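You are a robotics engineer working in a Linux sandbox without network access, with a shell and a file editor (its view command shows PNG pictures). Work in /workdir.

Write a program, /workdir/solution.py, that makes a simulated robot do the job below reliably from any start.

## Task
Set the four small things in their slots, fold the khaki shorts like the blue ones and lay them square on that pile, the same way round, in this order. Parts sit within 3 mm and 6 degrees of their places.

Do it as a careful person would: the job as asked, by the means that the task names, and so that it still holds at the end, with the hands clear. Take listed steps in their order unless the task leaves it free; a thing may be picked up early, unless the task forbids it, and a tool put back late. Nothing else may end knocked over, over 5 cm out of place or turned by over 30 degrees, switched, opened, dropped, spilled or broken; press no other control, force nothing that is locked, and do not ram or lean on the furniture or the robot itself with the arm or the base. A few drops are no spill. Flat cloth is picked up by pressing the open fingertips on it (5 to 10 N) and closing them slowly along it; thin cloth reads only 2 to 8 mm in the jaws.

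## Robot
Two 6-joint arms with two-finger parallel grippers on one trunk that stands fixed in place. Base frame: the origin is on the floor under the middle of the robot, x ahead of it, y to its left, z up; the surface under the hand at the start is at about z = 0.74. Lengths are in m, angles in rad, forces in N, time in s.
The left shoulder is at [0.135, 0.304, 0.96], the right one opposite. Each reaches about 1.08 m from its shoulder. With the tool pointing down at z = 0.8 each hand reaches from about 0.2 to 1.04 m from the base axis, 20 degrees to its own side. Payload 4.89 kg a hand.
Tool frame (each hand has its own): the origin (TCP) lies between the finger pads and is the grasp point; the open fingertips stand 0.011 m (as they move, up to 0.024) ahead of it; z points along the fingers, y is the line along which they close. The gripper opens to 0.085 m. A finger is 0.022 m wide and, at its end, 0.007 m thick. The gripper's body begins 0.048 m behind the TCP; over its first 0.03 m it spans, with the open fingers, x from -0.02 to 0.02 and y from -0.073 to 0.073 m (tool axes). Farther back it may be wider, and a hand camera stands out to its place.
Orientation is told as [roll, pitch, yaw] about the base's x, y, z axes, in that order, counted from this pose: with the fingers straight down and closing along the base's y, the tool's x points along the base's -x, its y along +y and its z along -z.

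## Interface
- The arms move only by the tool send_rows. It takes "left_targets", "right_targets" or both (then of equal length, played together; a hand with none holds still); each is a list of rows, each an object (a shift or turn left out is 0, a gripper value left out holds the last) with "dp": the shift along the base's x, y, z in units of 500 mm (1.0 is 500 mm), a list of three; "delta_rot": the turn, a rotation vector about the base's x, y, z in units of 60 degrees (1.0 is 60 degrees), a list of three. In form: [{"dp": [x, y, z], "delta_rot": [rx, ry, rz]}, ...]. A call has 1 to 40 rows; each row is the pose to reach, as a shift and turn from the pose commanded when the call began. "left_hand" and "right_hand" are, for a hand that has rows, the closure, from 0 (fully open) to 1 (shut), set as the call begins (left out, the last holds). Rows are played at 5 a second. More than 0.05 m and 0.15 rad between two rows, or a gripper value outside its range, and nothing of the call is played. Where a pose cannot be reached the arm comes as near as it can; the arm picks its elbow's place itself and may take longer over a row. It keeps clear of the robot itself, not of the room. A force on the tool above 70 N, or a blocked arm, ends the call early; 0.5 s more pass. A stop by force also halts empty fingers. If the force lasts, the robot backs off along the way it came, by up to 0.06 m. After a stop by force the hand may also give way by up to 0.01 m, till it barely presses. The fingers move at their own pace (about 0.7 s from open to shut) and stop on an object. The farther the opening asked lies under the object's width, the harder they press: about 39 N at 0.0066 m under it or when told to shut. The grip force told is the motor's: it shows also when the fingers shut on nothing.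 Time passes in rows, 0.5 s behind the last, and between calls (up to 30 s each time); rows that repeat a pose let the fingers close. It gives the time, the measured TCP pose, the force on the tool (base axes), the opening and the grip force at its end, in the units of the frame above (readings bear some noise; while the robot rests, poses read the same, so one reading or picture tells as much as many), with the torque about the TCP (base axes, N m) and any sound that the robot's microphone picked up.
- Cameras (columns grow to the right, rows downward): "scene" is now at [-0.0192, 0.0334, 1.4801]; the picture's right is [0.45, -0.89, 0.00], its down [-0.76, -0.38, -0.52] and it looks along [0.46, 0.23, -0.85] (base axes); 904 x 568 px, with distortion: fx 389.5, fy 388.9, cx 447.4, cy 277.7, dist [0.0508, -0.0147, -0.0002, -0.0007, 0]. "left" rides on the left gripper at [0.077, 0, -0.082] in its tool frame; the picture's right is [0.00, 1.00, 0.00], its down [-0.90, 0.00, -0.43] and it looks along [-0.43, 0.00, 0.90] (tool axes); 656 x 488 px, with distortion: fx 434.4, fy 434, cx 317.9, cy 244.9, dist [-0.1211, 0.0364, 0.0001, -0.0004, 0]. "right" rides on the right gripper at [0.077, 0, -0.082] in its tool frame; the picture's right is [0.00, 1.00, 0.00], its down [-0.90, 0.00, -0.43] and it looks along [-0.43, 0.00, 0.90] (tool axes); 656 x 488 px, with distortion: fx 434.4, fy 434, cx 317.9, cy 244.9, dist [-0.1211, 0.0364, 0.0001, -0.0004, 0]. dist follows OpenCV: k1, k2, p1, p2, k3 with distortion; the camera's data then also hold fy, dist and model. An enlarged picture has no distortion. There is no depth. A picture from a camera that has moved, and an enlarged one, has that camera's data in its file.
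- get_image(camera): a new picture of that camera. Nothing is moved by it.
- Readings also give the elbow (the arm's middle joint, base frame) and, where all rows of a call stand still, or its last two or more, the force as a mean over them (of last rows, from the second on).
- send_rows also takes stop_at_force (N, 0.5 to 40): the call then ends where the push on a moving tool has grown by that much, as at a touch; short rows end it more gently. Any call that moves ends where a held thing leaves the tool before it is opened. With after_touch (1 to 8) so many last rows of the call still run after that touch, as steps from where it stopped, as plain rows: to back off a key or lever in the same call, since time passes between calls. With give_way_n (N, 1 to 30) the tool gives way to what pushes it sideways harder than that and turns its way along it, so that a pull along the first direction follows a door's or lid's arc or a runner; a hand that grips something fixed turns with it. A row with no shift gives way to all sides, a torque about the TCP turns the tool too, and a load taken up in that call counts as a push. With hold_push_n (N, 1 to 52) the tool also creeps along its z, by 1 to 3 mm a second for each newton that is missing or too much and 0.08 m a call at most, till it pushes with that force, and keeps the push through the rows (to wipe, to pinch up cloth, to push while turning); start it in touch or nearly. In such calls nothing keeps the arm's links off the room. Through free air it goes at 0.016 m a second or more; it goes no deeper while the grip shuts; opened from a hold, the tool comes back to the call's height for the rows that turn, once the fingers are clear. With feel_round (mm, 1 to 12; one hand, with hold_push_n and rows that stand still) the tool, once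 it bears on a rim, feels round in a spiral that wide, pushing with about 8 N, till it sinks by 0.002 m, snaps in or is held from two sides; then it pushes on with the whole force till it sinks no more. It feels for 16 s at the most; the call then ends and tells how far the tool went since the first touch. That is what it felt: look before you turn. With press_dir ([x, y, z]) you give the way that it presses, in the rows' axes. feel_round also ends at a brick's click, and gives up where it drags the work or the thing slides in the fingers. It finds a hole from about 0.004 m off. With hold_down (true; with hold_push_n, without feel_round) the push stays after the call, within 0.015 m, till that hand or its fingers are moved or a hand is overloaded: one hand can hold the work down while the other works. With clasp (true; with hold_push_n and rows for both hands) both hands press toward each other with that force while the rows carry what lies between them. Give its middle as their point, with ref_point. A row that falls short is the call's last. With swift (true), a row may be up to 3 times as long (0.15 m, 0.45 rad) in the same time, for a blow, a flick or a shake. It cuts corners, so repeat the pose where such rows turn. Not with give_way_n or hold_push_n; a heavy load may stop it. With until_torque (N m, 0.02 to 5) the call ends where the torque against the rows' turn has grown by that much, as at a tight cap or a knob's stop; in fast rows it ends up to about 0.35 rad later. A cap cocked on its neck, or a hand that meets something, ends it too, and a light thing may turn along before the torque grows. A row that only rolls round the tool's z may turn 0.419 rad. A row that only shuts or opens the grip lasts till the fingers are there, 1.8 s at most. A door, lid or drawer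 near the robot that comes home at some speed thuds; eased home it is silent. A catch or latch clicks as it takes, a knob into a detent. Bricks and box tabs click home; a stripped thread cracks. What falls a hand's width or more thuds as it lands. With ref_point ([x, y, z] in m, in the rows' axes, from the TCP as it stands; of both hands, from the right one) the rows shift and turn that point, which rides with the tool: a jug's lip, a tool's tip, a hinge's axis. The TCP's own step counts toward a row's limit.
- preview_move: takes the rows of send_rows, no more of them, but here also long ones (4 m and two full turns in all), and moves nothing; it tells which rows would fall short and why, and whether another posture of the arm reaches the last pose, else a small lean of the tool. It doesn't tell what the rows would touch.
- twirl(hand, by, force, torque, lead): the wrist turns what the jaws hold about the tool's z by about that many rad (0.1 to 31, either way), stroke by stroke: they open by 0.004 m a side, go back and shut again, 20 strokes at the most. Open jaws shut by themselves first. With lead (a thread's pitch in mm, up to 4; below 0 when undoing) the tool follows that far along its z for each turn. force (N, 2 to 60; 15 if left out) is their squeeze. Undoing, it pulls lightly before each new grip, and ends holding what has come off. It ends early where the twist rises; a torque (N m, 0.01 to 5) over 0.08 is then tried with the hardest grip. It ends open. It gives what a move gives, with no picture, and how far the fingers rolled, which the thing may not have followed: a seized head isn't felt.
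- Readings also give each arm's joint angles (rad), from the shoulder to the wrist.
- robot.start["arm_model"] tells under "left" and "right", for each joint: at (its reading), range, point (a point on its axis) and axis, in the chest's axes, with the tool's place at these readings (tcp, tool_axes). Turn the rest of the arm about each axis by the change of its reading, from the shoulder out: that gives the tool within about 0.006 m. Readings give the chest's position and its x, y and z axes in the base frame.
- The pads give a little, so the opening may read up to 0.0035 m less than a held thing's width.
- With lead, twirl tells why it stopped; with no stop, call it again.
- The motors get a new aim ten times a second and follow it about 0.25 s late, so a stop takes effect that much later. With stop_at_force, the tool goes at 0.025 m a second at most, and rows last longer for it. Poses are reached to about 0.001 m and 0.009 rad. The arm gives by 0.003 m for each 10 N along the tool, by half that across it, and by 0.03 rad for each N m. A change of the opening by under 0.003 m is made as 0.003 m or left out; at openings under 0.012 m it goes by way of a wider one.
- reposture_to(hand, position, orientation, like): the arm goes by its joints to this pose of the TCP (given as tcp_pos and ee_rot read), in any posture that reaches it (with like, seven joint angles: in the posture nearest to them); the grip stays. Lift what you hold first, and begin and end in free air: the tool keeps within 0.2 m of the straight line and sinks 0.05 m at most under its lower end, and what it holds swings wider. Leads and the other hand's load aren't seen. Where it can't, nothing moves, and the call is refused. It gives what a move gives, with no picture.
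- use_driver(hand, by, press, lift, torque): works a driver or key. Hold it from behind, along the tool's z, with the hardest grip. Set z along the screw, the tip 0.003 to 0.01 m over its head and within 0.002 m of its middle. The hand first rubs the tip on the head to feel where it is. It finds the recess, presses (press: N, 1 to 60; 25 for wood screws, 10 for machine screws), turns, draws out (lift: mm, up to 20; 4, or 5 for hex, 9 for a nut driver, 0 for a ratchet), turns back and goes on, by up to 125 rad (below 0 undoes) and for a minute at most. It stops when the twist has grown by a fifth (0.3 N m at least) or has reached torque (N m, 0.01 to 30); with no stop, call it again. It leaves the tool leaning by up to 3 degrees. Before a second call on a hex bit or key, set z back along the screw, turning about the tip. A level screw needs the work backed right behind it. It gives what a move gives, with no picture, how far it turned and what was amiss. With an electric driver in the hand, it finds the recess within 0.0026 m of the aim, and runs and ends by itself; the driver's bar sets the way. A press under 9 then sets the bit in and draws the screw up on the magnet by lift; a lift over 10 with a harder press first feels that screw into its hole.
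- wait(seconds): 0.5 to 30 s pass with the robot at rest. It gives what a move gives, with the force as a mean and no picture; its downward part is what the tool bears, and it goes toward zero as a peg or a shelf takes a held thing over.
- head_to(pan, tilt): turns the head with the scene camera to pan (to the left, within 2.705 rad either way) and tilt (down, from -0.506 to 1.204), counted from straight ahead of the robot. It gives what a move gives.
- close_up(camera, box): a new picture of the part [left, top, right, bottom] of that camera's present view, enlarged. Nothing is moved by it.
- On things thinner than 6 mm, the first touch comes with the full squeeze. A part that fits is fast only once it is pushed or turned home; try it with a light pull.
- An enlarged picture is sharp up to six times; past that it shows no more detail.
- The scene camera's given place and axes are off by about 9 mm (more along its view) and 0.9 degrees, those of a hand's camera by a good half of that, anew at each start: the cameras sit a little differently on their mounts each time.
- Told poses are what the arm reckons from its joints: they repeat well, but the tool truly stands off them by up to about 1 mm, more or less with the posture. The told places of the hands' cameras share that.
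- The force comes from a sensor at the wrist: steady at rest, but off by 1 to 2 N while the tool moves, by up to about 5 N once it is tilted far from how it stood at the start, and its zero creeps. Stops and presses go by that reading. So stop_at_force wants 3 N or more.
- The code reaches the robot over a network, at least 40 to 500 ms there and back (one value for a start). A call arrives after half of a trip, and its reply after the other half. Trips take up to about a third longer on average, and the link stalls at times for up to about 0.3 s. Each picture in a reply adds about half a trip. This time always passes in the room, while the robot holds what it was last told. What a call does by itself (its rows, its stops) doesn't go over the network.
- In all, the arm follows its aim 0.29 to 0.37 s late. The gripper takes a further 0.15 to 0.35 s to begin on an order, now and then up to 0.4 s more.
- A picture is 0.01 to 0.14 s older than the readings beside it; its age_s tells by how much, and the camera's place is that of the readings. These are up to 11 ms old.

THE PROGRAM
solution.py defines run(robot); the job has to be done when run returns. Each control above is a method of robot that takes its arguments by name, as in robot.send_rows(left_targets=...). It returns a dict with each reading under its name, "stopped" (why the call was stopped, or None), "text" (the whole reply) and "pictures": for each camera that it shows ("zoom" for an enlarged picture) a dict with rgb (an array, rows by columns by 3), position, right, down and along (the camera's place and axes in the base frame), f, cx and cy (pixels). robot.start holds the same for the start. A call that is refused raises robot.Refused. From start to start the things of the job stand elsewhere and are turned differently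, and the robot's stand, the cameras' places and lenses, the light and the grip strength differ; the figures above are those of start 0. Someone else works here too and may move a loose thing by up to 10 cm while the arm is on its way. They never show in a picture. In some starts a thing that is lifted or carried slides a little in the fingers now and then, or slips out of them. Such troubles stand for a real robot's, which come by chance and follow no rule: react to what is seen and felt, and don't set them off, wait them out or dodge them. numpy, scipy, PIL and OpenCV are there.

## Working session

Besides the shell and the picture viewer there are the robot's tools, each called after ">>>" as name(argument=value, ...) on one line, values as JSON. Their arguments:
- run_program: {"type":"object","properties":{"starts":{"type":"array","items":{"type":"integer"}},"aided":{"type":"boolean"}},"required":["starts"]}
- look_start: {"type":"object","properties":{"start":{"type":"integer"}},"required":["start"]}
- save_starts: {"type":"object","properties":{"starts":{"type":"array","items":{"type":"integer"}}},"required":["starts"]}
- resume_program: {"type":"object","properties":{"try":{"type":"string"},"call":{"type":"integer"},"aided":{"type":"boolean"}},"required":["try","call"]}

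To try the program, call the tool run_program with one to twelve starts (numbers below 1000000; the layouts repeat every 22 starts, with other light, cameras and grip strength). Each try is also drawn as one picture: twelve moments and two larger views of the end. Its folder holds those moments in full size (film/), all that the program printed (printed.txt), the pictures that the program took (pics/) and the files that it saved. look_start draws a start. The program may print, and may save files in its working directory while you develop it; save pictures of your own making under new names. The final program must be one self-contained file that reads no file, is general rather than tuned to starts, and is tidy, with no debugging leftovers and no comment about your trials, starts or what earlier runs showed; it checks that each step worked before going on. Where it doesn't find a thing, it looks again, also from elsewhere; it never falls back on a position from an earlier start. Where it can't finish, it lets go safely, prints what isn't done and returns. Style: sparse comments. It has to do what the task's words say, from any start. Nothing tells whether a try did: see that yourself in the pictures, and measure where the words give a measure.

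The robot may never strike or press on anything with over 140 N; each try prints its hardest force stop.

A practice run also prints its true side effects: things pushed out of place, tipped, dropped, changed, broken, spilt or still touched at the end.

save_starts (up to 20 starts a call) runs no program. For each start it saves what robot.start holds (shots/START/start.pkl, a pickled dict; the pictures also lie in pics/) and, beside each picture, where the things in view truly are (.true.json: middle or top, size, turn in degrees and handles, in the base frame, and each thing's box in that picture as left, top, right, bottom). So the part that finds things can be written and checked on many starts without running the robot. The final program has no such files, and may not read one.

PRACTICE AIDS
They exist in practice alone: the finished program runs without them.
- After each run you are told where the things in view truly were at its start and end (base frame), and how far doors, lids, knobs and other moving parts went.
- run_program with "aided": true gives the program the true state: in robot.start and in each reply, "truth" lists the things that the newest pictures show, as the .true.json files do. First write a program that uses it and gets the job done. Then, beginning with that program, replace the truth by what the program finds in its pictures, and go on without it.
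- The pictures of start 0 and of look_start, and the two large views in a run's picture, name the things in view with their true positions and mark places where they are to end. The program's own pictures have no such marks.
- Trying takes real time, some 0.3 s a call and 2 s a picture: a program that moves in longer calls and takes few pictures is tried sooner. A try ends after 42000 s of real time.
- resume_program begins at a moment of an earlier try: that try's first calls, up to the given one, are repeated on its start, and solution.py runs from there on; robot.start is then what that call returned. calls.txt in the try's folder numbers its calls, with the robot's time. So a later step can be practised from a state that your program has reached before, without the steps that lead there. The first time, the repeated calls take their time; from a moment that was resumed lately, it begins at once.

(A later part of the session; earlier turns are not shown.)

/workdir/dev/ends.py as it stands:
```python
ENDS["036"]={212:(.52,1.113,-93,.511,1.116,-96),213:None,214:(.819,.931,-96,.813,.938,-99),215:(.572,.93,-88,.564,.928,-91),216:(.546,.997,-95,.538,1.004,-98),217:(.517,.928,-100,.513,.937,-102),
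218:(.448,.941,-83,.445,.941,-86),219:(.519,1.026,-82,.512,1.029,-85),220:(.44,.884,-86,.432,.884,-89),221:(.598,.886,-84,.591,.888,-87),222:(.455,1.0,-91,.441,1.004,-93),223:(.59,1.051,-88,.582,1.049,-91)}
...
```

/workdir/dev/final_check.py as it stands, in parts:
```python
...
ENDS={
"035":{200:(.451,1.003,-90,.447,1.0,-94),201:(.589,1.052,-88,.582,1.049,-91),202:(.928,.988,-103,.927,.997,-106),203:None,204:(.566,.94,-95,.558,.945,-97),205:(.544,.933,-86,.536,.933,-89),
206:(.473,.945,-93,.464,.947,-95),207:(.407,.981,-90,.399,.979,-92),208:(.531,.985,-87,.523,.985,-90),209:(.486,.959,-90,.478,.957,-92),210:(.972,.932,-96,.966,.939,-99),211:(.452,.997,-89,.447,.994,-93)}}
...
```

>>> run_program(starts=[224,225,226,227,228,229,230,231,232,233,234,235], aided=false)

```text
start 224: the program ran to its end; ended at 857 s after 518 calls; force stops 0; side effects: none; picture: runs/040_start224/film.png
truly, at the start (base frame, m): sorting magnet middle [0.652, 0.243, 0.758], turned -126.0 degrees; yellow chalk middle [0.624, 0.159, 0.749], turned 99.0 degrees; insulating tape middle [0.683, 0.085, 0.761], turned -90.0 degrees; rubbing stone middle [0.753, 0.25, 0.759], turned 154.0 degrees; khaki work shorts middle [0.789, -0.128, 0.775], its own corners (two of the hem, then the upper outer ends) [[0.78, -0.177, 0.741], [0.901, -0.158, 0.741], [0.899, -0.049, 0.744], [0.749, -0.039, 0.743]], the middle of its top edge [0.859, -0.1, 0.741], 18% lying open
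truly, at the end (base frame, m): sorting magnet middle [0.841, 0.185, 0.77], turned 90.0 degrees; yellow chalk middle [0.841, 0.085, 0.769], turned 90.0 degrees; insulating tape middle [0.898, 0.179, 0.769], turned -71.0 degrees; rubbing stone middle [0.897, 0.085, 0.77], turned 90.0 degrees; khaki work shorts middle [0.926, 1.006, 0.782], its own corners (two of the hem, then the upper outer ends) [[0.985, 0.83, 0.778], [0.993, 0.852, 0.789], [1.068, 0.932, 0.773], [1.045, 0.93, 0.802]], the middle of its top edge [1.074, 1.1, 0.801], 30% lying open; folded work shorts middle [0.925, 0.991, 0.764], turned -102.0 degrees; folded work shorts middle [0.927, 0.997, 0.748], turned -105.0 degrees
Starting over with the shorts: the fold came out untidy.
Starting over with the shorts: the shorts lie face down.
Starting over with the shorts: the shorts lie face down.
Starting over with the shorts: the shorts lie face down.

start 225: the program ran to its end; ended at 445 s after 289 calls; force stops 0; side effects: none; picture: runs/040_start225/film.png
truly, at the start (base frame, m): sorting magnet middle [0.626, -0.039, 0.757], turned 54.0 degrees; yellow chalk middle [0.726, 0.145, 0.761], turned -99.0 degrees; insulating tape middle [0.633, 0.035, 0.761], turned -90.0 degrees; rubbing stone middle [0.611, 0.13, 0.762], turned -24.0 degrees; khaki work shorts middle [0.709, 0.554, 0.775], its own corners (two of the hem, then the upper outer ends) [[0.757, 0.54, 0.741], [0.749, 0.661, 0.741], [0.641, 0.671, 0.744], [0.617, 0.522, 0.743]], the middle of its top edge [0.687, 0.626, 0.741], 17% lying open; small board middle [0.745, 0.08, 0.746], turned -90.0 degrees; slotted caddy middle [0.823, 0.08, 0.759], turned -90.0 degrees
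truly, at the end (base frame, m): sorting magnet middle [0.791, 0.135, 0.77], turned 90.0 degrees; yellow chalk middle [0.791, 0.035, 0.769], turned -89.0 degrees; insulating tape middle [0.848, 0.13, 0.769], turned -57.0 degrees; rubbing stone middle [0.848, 0.035, 0.77], turned -90.0 degrees; khaki work shorts middle [0.829, 0.985, 0.783], its own corners (two of the hem, then the upper outer ends) [[0.904, 0.823, 0.787], [0.929, 0.854, 0.788], [0.973, 0.924, 0.772], [0.961, 0.925, 0.795]], the middle of its top edge [0.971, 1.095, 0.804], 30% lying open; folded work shorts middle [0.838, 0.965, 0.764], turned -91.0 degrees; folded work shorts middle [0.829, 0.965, 0.748], turned -94.0 degrees

start 226: the program ran to its end; ended at 597 s after 358 calls; force stops 0; side effects: none; picture: runs/040_start226/film.png
truly, at the start (base frame, m): sorting magnet middle [0.404, 0.103, 0.762], turned -172.0 degrees; yellow chalk middle [0.443, 0.2, 0.758], turned 84.0 degrees; insulating tape middle [0.397, -0.02, 0.761], turned -170.0 degrees; rubbing stone middle [0.373, 0.161, 0.762], turned 154.0 degrees; khaki work shorts middle [0.461, 0.596, 0.775], its own corners (two of the hem, then the upper outer ends) [[0.413, 0.61, 0.741], [0.42, 0.489, 0.741], [0.529, 0.48, 0.744], [0.553, 0.628, 0.743]], the middle of its top edge [0.482, 0.524, 0.741], 17% lying open; small board middle [0.495, 0.08, 0.746], turned -90.0 degrees; slotted caddy middle [0.573, 0.08, 0.759], turned -90.0 degrees
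truly, at the end (base frame, m): sorting magnet middle [0.541, 0.136, 0.77], turned -90.0 degrees; yellow chalk middle [0.541, 0.034, 0.769], turned -90.0 degrees; insulating tape middle [0.599, 0.131, 0.769], turned -165.0 degrees; rubbing stone middle [0.599, 0.035, 0.77], turned 90.0 degrees; khaki work shorts middle [0.55, 0.97, 0.783], its own corners (two of the hem, then the upper outer ends) [[0.603, 0.791, 0.786], [0.622, 0.829, 0.8], [0.694, 0.91, 0.774], [0.677, 0.908, 0.793]], the middle of its top edge [0.69, 1.082, 0.804], 30% lying open; folded work shorts middle [0.566, 0.94, 0.764], turned -95.0 degrees; folded work shorts middle [0.558, 0.945, 0.748], turned -97.0 degrees
Starting over with the shorts: the fold came out untidy.

start 227: the program ran to its end; ended at 327 s after 200 calls; force stops 0; side effects: none; picture: runs/040_start227/film.png
truly, at the start (base frame, m): sorting magnet middle [0.326, 0.054, 0.762], turned 11.0 degrees; yellow chalk middle [0.428, 0.104, 0.761], turned -73.0 degrees; insulating tape middle [0.322, -0.014, 0.761], turned -107.0 degrees; rubbing stone middle [0.309, 0.162, 0.762], turned -3.0 degrees; khaki work shorts middle [0.409, 0.554, 0.775], its own corners (two of the hem, then the upper outer ends) [[0.457, 0.54, 0.741], [0.45, 0.661, 0.741], [0.341, 0.67, 0.744], [0.317, 0.522, 0.743]], the middle of its top edge [0.388, 0.626, 0.741], 17% lying open; slotted caddy middle [0.523, 0.08, 0.759], turned -90.0 degrees; small board middle [0.445, 0.08, 0.746], turned -90.0 degrees; folded work shorts middle [0.544, 0.933, 0.764], turned -86.0 degrees; folded work shorts middle [0.537, 0.932, 0.748], turned -89.0 degrees
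truly, at the end (base frame, m): sorting magnet middle [0.491, 0.134, 0.77], turned 90.0 degrees; yellow chalk middle [0.491, 0.035, 0.769], turned -90.0 degrees; insulating tape middle [0.548, 0.129, 0.769], turned -105.0 degrees; rubbing stone middle [0.549, 0.035, 0.77], turned -90.0 degrees; khaki work shorts middle [0.534, 0.952, 0.783], its own corners (two of the hem, then the upper outer ends) [[0.62, 0.797, 0.78], [0.638, 0.826, 0.788], [0.689, 0.904, 0.774], [0.673, 0.913, 0.792]], the middle of its top edge [0.663, 1.094, 0.79], 31% lying open; folded work shorts middle [0.544, 0.933, 0.764], turned -86.0 degrees; folded work shorts middle [0.537, 0.932, 0.748], turned -89.0 degrees

start 228: the program ran to its end; ended at 337 s after 216 calls; force stops 0; side effects: none; picture: runs/040_start228/film.png
truly, at the start (base frame, m): sorting magnet middle [0.326, 0.186, 0.762], turned -167.0 degrees; yellow chalk middle [0.43, 0.176, 0.761], turned -81.0 degrees; insulating tape middle [0.303, 0.074, 0.761], turned 113.0 degrees; rubbing stone middle [0.304, -0.045, 0.755], turned -10.0 degrees; khaki work shorts middle [0.409, 0.554, 0.775], its own corners (two of the hem, then the upper outer ends) [[0.457, 0.54, 0.741], [0.45, 0.661, 0.741], [0.341, 0.67, 0.744], [0.317, 0.522, 0.743]], the middle of its top edge [0.388, 0.626, 0.741], 17% lying open; slotted caddy middle [0.523, 0.08, 0.759], turned -90.0 degrees; small board middle [0.445, 0.08, 0.746], turned -90.0 degrees
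truly, at the end (base frame, m): sorting magnet middle [0.491, 0.136, 0.77], turned -90.0 degrees; yellow chalk middle [0.491, 0.035, 0.769], turned -90.0 degrees; insulating tape middle [0.549, 0.13, 0.769], turned 107.0 degrees; rubbing stone middle [0.548, 0.034, 0.77], turned 90.0 degrees; khaki work shorts middle [0.443, 0.95, 0.784], its own corners (two of the hem, then the upper outer ends) [[0.473, 0.776, 0.77], [0.512, 0.788, 0.777], [0.589, 0.875, 0.775], [0.566, 0.909, 0.808]], the middle of its top edge [0.602, 1.057, 0.799], 31% lying open; folded work shorts middle [0.473, 0.945, 0.764], turned -93.0 degrees; folded work shorts middle [0.464, 0.947, 0.748], turned -95.0 degrees

start 229: the program ran to its end; ended at 332 s after 229 calls; force stops 0; side effects: none; picture: runs/040_start229/film.png
truly, at the start (base frame, m): sorting magnet middle [0.368, 0.03, 0.762], turned 116.0 degrees; yellow chalk middle [0.366, 0.207, 0.761], turned 127.0 degrees; insulating tape middle [0.243, 0.035, 0.759], turned 103.0 degrees; rubbing stone middle [0.268, 0.216, 0.762], turned -131.0 degrees; khaki work shorts middle [0.322, -0.149, 0.775], its own corners (two of the hem, then the upper outer ends) [[0.31, -0.198, 0.741], [0.431, -0.188, 0.741], [0.438, -0.079, 0.744], [0.289, -0.058, 0.743]], the middle of its top edge [0.394, -0.127, 0.741], 18% lying open; slotted caddy middle [0.473, 0.13, 0.759], turned -90.0 degrees; small board middle [0.395, 0.13, 0.746], turned -90.0 degrees
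truly, at the end (base frame, m): sorting magnet middle [0.441, 0.185, 0.77], turned 90.0 degrees; yellow chalk middle [0.441, 0.085, 0.769], turned 90.0 degrees; insulating tape middle [0.498, 0.18, 0.769], turned 68.0 degrees; rubbing stone middle [0.499, 0.085, 0.77], turned -90.0 degrees; khaki work shorts middle [0.394, 1.004, 0.782], its own corners (two of the hem, then the upper outer ends) [[0.458, 0.827, 0.786], [0.481, 0.866, 0.784], [0.546, 0.959, 0.774], [0.533, 0.962, 0.793]], the middle of its top edge [0.531, 1.133, 0.805], 31% lying open; folded work shorts middle [0.407, 0.981, 0.764], turned -90.0 degrees; folded work shorts middle [0.399, 0.979, 0.748], turned -92.0 degrees

start 230: the program ran to its end; ended at 328 s after 211 calls; force stops 0; side effects: none; picture: runs/040_start230/film.png
truly, at the start (base frame, m): sorting magnet middle [0.467, 0.021, 0.762], turned -177.0 degrees; yellow chalk middle [0.459, 0.18, 0.761], turned -98.0 degrees; insulating tape middle [0.427, 0.093, 0.761], turned -18.0 degrees; rubbing stone middle [0.364, 0.267, 0.752], turned -180.0 degrees; khaki work shorts middle [0.459, 0.604, 0.775], its own corners (two of the hem, then the upper outer ends) [[0.507, 0.59, 0.741], [0.5, 0.711, 0.741], [0.391, 0.72, 0.744], [0.367, 0.572, 0.743]], the middle of its top edge [0.438, 0.676, 0.741], 17% lying open; small board middle [0.495, 0.13, 0.746], turned -90.0 degrees; slotted caddy middle [0.573, 0.13, 0.759], turned -90.0 degrees
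truly, at the end (base frame, m): sorting magnet middle [0.54, 0.184, 0.77], turned -90.0 degrees; yellow chalk middle [0.541, 0.085, 0.769], turned -90.0 degrees; insulating tape middle [0.598, 0.178, 0.769], turned 14.0 degrees; rubbing stone middle [0.598, 0.084, 0.77], turned -90.0 degrees; khaki work shorts middle [0.514, 1.012, 0.782], its own corners (two of the hem, then the upper outer ends) [[0.594, 0.841, 0.779], [0.614, 0.861, 0.785], [0.664, 0.97, 0.778], [0.648, 0.98, 0.794]], the middle of its top edge [0.649, 1.157, 0.789], 31% lying open; folded work shorts middle [0.531, 0.985, 0.764], turned -87.0 degrees; folded work shorts middle [0.523, 0.985, 0.748], turned -90.0 degrees

start 231: the program ran to its end; ended at 384 s after 237 calls; force stops 0; side effects: none; picture: runs/040_start231/film.png
truly, at the start (base frame, m): sorting magnet middle [0.341, -0.044, 0.757], turned 94.0 degrees; yellow chalk middle [0.409, 0.13, 0.761], turned -98.0 degrees; insulating tape middle [0.315, 0.182, 0.761], turned -7.0 degrees; rubbing stone middle [0.314, 0.11, 0.762], turned 6.0 degrees; khaki work shorts middle [0.411, 0.596, 0.775], its own corners (two of the hem, then the upper outer ends) [[0.363, 0.61, 0.741], [0.37, 0.489, 0.741], [0.479, 0.48, 0.744], [0.503, 0.628, 0.743]], the middle of its top edge [0.432, 0.524, 0.741], 17% lying open; slotted caddy middle [0.523, 0.08, 0.759], turned -90.0 degrees; small board middle [0.445, 0.08, 0.746], turned -90.0 degrees
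truly, at the end (base frame, m): sorting magnet middle [0.492, 0.136, 0.77], turned 90.0 degrees; yellow chalk middle [0.492, 0.035, 0.769], turned -90.0 degrees; insulating tape middle [0.547, 0.129, 0.769], turned -16.0 degrees; rubbing stone middle [0.549, 0.035, 0.77], turned -90.0 degrees; khaki work shorts middle [0.472, 0.986, 0.782], its own corners (two of the hem, then the upper outer ends) [[0.548, 0.811, 0.785], [0.565, 0.84, 0.78], [0.62, 0.943, 0.773], [0.607, 0.943, 0.793]], the middle of its top edge [0.604, 1.121, 0.793], 31% lying open; folded work shorts middle [0.486, 0.959, 0.764], turned -90.0 degrees; folded work shorts middle [0.478, 0.957, 0.748], turned -92.0 degrees

start 232: the program ran to its end; ended at 421 s after 210 calls; force stops 0; side effects: none; picture: runs/040_start232/film.png
truly, at the start (base frame, m): sorting magnet middle [0.796, -0.01, 0.762], turned -12.0 degrees; yellow chalk middle [0.826, 0.063, 0.761], turned 72.0 degrees; insulating tape middle [0.712, 0.004, 0.761], turned -136.0 degrees; rubbing stone middle [0.705, 0.133, 0.762], turned 133.0 degrees; khaki work shorts middle [0.782, -0.186, 0.775], its own corners (two of the hem, then the upper outer ends) [[0.768, -0.234, 0.741], [0.89, -0.225, 0.741], [0.898, -0.117, 0.744], [0.749, -0.094, 0.743]], the middle of its top edge [0.853, -0.164, 0.741], 17% lying open
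truly, at the end (base frame, m): sorting magnet middle [0.891, 0.136, 0.77], turned 90.0 degrees; yellow chalk middle [0.891, 0.036, 0.769], turned 90.0 degrees; insulating tape middle [0.948, 0.131, 0.769], turned -106.0 degrees; rubbing stone middle [0.947, 0.036, 0.77], turned 90.0 degrees; khaki work shorts middle [0.955, 0.953, 0.782], its own corners (two of the hem, then the upper outer ends) [[1.017, 0.779, 0.785], [1.018, 0.802, 0.798], [1.102, 0.893, 0.773], [1.078, 0.875, 0.791]], the middle of its top edge [1.102, 1.046, 0.802], 30% lying open; folded work shorts middle [0.972, 0.932, 0.764], turned -96.0 degrees; folded work shorts middle [0.965, 0.939, 0.748], turned -99.0 degrees

start 233: the program ran to its end; ended at 327 s after 212 calls; force stops 0; side effects: none; picture: runs/040_start233/film.png
truly, at the start (base frame, m): sorting magnet middle [0.369, 0.015, 0.761], turned 46.0 degrees; yellow chalk middle [0.359, 0.18, 0.761], turned -98.0 degrees; insulating tape middle [0.283, 0.085, 0.761], turned -90.0 degrees; rubbing stone middle [0.251, 0.173, 0.762], turned -125.0 degrees; khaki work shorts middle [0.359, 0.604, 0.775], its own corners (two of the hem, then the upper outer ends) [[0.407, 0.59, 0.741], [0.4, 0.711, 0.741], [0.291, 0.72, 0.744], [0.267, 0.572, 0.743]], the middle of its top edge [0.338, 0.676, 0.741], 17% lying open; slotted caddy middle [0.473, 0.13, 0.759], turned -90.0 degrees; small board middle [0.395, 0.13, 0.746], turned -90.0 degrees
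truly, at the end (base frame, m): sorting magnet middle [0.441, 0.184, 0.77], turned 90.0 degrees; yellow chalk middle [0.441, 0.085, 0.769], turned -90.0 degrees; insulating tape middle [0.498, 0.179, 0.769], turned -61.0 degrees; rubbing stone middle [0.498, 0.084, 0.77], turned 90.0 degrees; khaki work shorts middle [0.438, 1.02, 0.782], its own corners (two of the hem, then the upper outer ends) [[0.509, 0.852, 0.778], [0.529, 0.877, 0.79], [0.583, 0.956, 0.776], [0.573, 0.97, 0.793]], the middle of its top edge [0.579, 1.148, 0.791], 31% lying open; folded work shorts middle [0.456, 0.994, 0.764], turned -91.0 degrees; folded work shorts middle [0.447, 0.994, 0.748], turned -93.0 degrees

start 234: the program ran to its end; ended at 1000 s after 574 calls; force stops 0; side effects: none; picture: runs/040_start234/film.png
truly, at the start (base frame, m): sorting magnet middle [0.447, 0.353, 0.757], turned -14.0 degrees; yellow chalk middle [0.393, 0.252, 0.761], turned 15.0 degrees; insulating tape middle [0.444, 0.134, 0.761], turned -164.0 degrees; rubbing stone middle [0.361, 0.353, 0.759], turned -137.0 degrees; khaki work shorts middle [0.459, 0.704, 0.775], its own corners (two of the hem, then the upper outer ends) [[0.507, 0.69, 0.741], [0.5, 0.811, 0.741], [0.391, 0.82, 0.744], [0.367, 0.672, 0.743]], the middle of its top edge [0.438, 0.776, 0.741], 17% lying open; slotted caddy middle [0.573, 0.23, 0.759], turned -90.0 degrees; small board middle [0.495, 0.23, 0.746], turned -90.0 degrees
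truly, at the end (base frame, m): sorting magnet middle [0.541, 0.285, 0.77], turned -90.0 degrees; yellow chalk middle [0.541, 0.184, 0.769], turned -90.0 degrees; insulating tape middle [0.598, 0.28, 0.769], turned -138.0 degrees; rubbing stone middle [0.598, 0.185, 0.77], turned 90.0 degrees; khaki work shorts middle [0.498, 1.149, 0.783], its own corners (two of the hem, then the upper outer ends) [[0.558, 0.973, 0.785], [0.59, 1.023, 0.786], [0.643, 1.081, 0.774], [0.625, 1.082, 0.792]], the middle of its top edge [0.629, 1.251, 0.804], 30% lying open; folded work shorts middle [0.518, 1.115, 0.764], turned -92.0 degrees; folded work shorts middle [0.511, 1.116, 0.748], turned -96.0 degrees
Starting over with the shorts: the shorts don't lie square on the pile.
Starting over with the shorts: the shorts lie face down.
Starting over with the shorts: the fold came out untidy.
Starting over with the shorts: the shorts lie face down.

start 235: the program ran to its end; ended at 1035 s after 577 calls; force stops 0; side effects: none; picture: runs/040_start235/film.png
truly, at the start (base frame, m): sorting magnet middle [0.755, 0.127, 0.762], turned -84.0 degrees; yellow chalk middle [0.809, 0.13, 0.761], turned -98.0 degrees; insulating tape middle [0.709, 0.031, 0.761], turned -36.0 degrees; rubbing stone middle [0.667, 0.145, 0.752], turned -85.0 degrees; khaki work shorts middle [0.798, -0.177, 0.775], its own corners (two of the hem, then the upper outer ends) [[0.783, -0.225, 0.741], [0.905, -0.221, 0.741], [0.917, -0.113, 0.744], [0.77, -0.084, 0.743]], the middle of its top edge [0.871, -0.158, 0.741], 17% lying open; small board middle [0.845, 0.08, 0.746], turned -90.0 degrees; slotted caddy middle [0.923, 0.08, 0.759], turned -90.0 degrees
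truly, at the end (base frame, m): sorting magnet middle [0.891, 0.135, 0.77], turned -90.0 degrees; yellow chalk middle [0.891, 0.034, 0.769], turned -90.0 degrees; insulating tape middle [0.948, 0.13, 0.769], turned -30.0 degrees; rubbing stone middle [0.947, 0.035, 0.77], turned -90.0 degrees; khaki work shorts middle [0.941, 0.959, 0.782], its own corners (two of the hem, then the upper outer ends) [[0.954, 0.779, 0.783], [0.979, 0.797, 0.783], [1.081, 0.875, 0.771], [1.062, 0.88, 0.8]], the middle of its top edge [1.107, 1.044, 0.801], 31% lying open; folded work shorts middle [0.942, 0.934, 0.764], turned -107.0 degrees; folded work shorts middle [0.945, 0.946, 0.748], turned -110.0 degrees
Starting over with the shorts: the fold came out untidy.
Starting over with the shorts: the shorts lie face down.
Starting over with the shorts: the shorts don't lie square on the pile.
Starting over with the shorts: the shorts lie face down.
```

```bash
cd /workdir && cmp solution.py dev/final_C.py && echo "solution.py == final_C" && cd dev && cat >> ends.py <<'E'
ENDS["040"]={224:(.925,.991,-102,.927,.997,-105),225:(.838,.965,-91,.829,.965,-94),226:(.566,.94,-95,.558,.945,-97),227:(.544,.933,-86,.537,.932,-89),228:(.473,.945,-93,.464,.947,-95),229:(.407,.981,-90,.399,.979,-92),
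230:(.531,.985,-87,.523,.985,-90),231:(.486,.959,-90,.478,.957,-92),232:(.972,.932,-96,.965,.939,-99),233:(.456,.994,-91,.447,.994,-93),234:(.518,1.115,-92,.511,1.116,-96),235:(.942,.934,-107,.945,.946,-110)}
E
python3 final_check.py 040 400; python3 - <<'E'
import numpy as np
# caddy middle; magnet, chalk, tape, stone at the end
D={224:((.873,.13),(.841,.185),(.841,.085),(.898,.179),(.897,.085)),225:((.823,.08),(.791,.135),(.791,.035),(.848,.13),(.848,.035)),226:((.573,.08),(.541,.136),(.541,.034),(.599,.131),(.599,.035)),
227:((.523,.08),(.491,.134),(.491,.035),(.548,.129),(.549,.035)),228:((.523,.08),(.491,.136),(.491,.035),(.549,.13),(.548,.034)),229:((.473,.13),(.441,.185),(.441,.085),(.498,.18),(.499,.085)),
230:((.573,.13),(.54,.184),(.541,.085),(.598,.178),(.598,.084)),231:((.523,.08),(.492,.136),(.492,.035),(.547,.129),(.549,.035)),232:((.923,.08),(.891,.136),(.891,.036),(.948,.131),(.947,.036)),
233:((.473,.13),(.441,.184),(.441,.085),(.498,.179),(.498,.084)),234:((.573,.23),(.541,.285),(.541,.184),(.598,.28),(.598,.185)),235:((.923,.08),(.891,.135),(.891,.034),(.948,.13),(.947,.035))}
slots=np.array([(-.032,.055),(-.032,-.045),(.025,.05),(.025,-.045)])
print("worst part offset, mm:",{s:round(1000*float(np.linalg.norm(np.array(d[1:])-d[0]-slots,axis=1).max()),1) for s,d in D.items()})
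E
grep -n "PARTS = " -A8 ../src/c_partsee.py | cut -c1-200
```

```text
solution.py == final_C
224 bias [0, -11] edges top [8, -13, 11, 9] bottom [15, -5, 11, 9] size [15, -2] yaw 4.2 out 12 creased 0.000 True
225 bias [1, 2] edges top [-2, -9, 0, 3] bottom [-5, -10, 7, -1] size [-3, -4] yaw 1.2 out 10 creased 0.001 True
226 bias [2, -5] edges top [12, -12, -1, 8] bottom [8, -9, 6, 8] size [10, -3] yaw 0.7 out 7 creased 0.022 True
227 bias [-7, 4] edges top [0, -2, 10, -13] bottom [-1, -4, 15, -11] size [8, -12] yaw 1.4 out 6 creased 0.000 True
228 bias [-3, 2] edges top [25, 23, -3, -12] bottom [12, 24, 5, -17] size [9, 0] yaw -6.5 out 5 creased 0.001 True
229 bias [1, -2] edges top [-4, -1, 5, -3] bottom [-8, -4, 11, 3] size [1, -4] yaw 0.5 out 3 creased 0.000 True
230 bias [2, 6] edges top [7, 5, -3, 5] bottom [6, 3, 1, 11] size [4, 9] yaw -0.1 out 10 creased 0.001 True
231 bias [2, -5] edges top [0, -11, 0, 7] bottom [-4, -14, 5, 14] size [-2, 0] yaw 2.5 out 6 creased 0.003 True
232 bias [6, -6] edges top [8, -7, -3, 10] bottom [6, -2, 2, -1] size [5, 0] yaw -1.8 out 9 creased 0.000 True
233 bias [11, -1] edges top [12, -17, -6, 13] bottom [8, -18, 0, 9] size [7, -5] yaw -0.5 out 5 creased 0.002 True
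234 bias [6, 1] edges top [9, -16, -8, 21] bottom [7, -18, -6, 13] size [1, -4] yaw -3.8 out 7 creased 0.007 True
235 bias [-7, -7] edges top [3, -19, 14, 18] bottom [9, -8, 10, 12] size [16, -2] yaw 1.6 out 12 creased 0.000 True
worst part offset, mm: {224: 1.0, 225: 0.0, 226: 1.4, 227: 1.0, 228: 1.0, 229: 1.0, 230: 2.0, 231: 1.4, 232: 1.4, 233: 1.0, 234: 1.0, 235: 1.0}
7:PARTS = {"magnet": ((0.04, 0.033, 0.02), (-0.0318, 0.055)), "tape": ((0.056, 0.056, 0.019), (0.0251, 0.05)),
8-         "stone": ((0.07, 0.025, 0.02), (0.0251, -0.045)), "chalk": ((0.06, 0.018, 0.018), (-0.0318, -0.045))}
9-# weights of the log colours that make a part stand out, and how far below the part's own level its edge lies
10-TINT = {"chalk": ((-1, 2, -1), 0.35), "magnet": ((1, -1, 0), 0.45), "stone": ((-1, 0, 1), 0.2), "tape": ((-1, 0, 1), 0.11)}
11-CUBE = np.array([[i, j, k] for i in (-0.5, 0.5) for j in (-0.5, 0.5) for k in (-0.5, 0.5)])
12-POLES = [CUBE * [0.008, 0.006, 0.02] + [x, 0.0135, 0] for x in (-0.016, 0.016)]
13-AROUND = np.array([rot2(a)[0] for a in np.arange(48) * np.pi / 24])
14-
15-
```

View /workdir/pics/m.png

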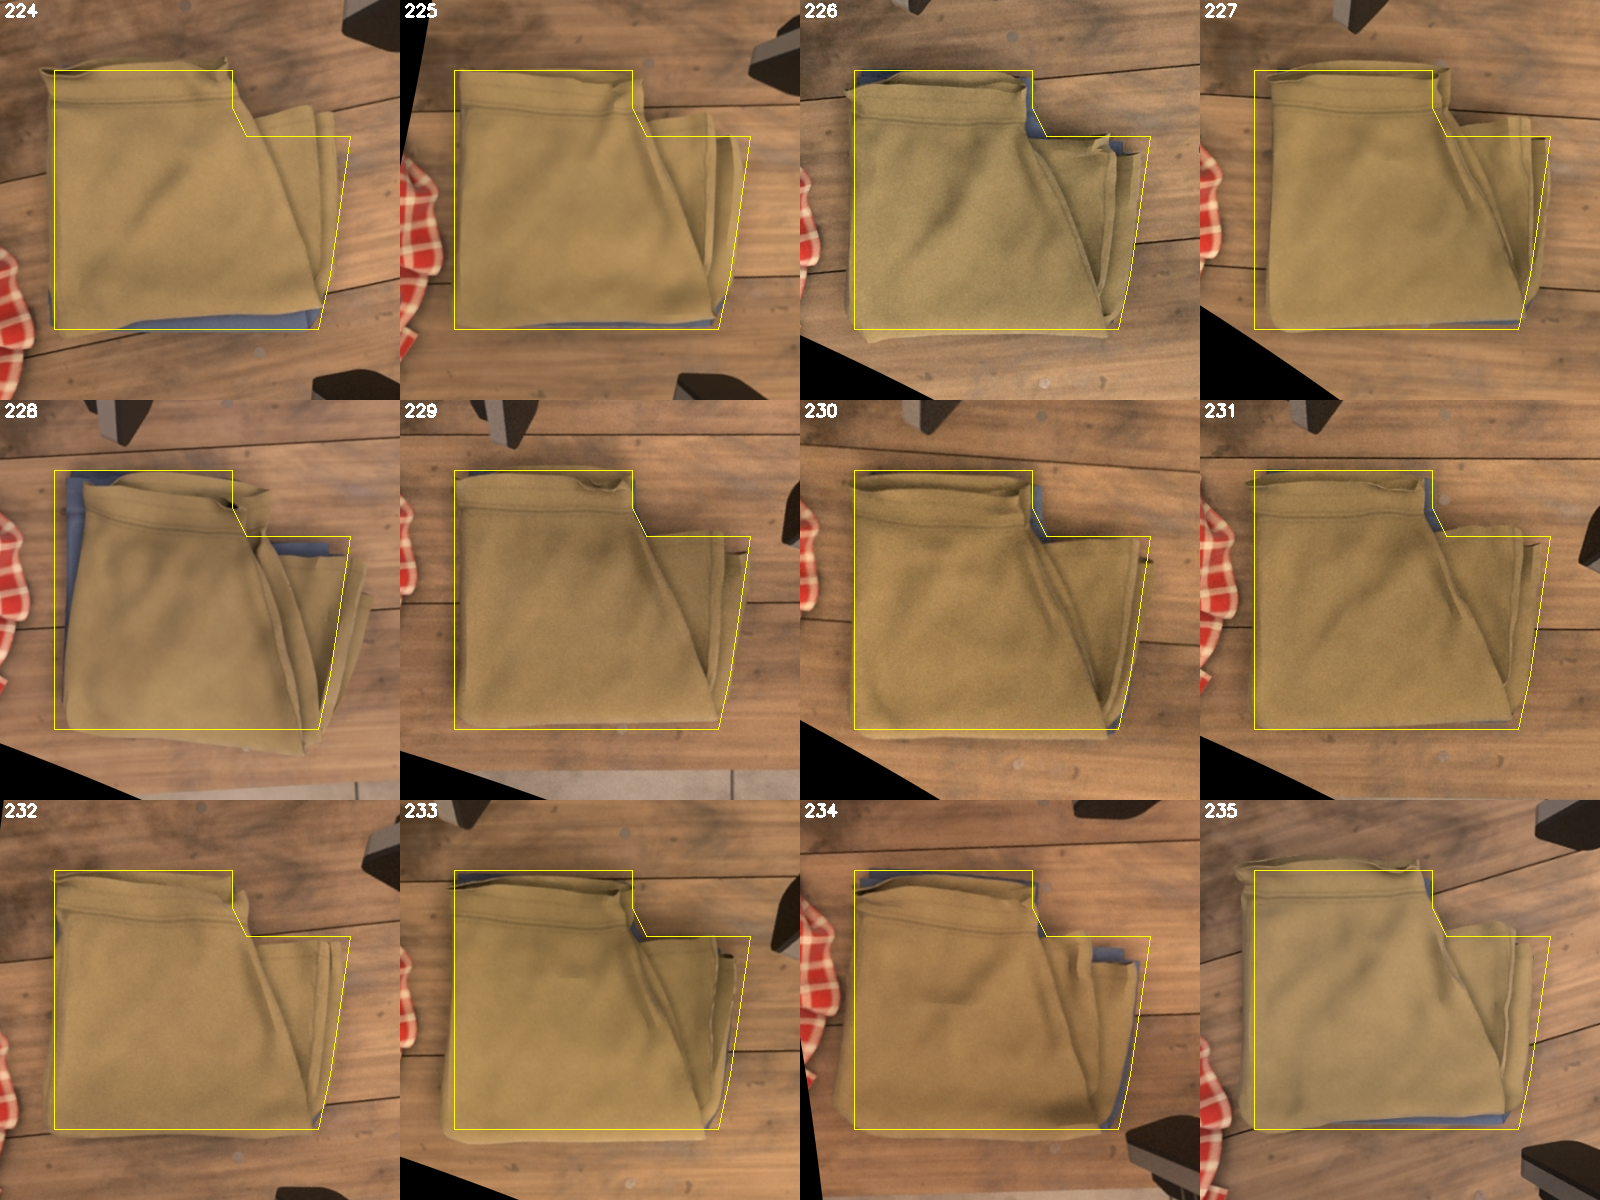

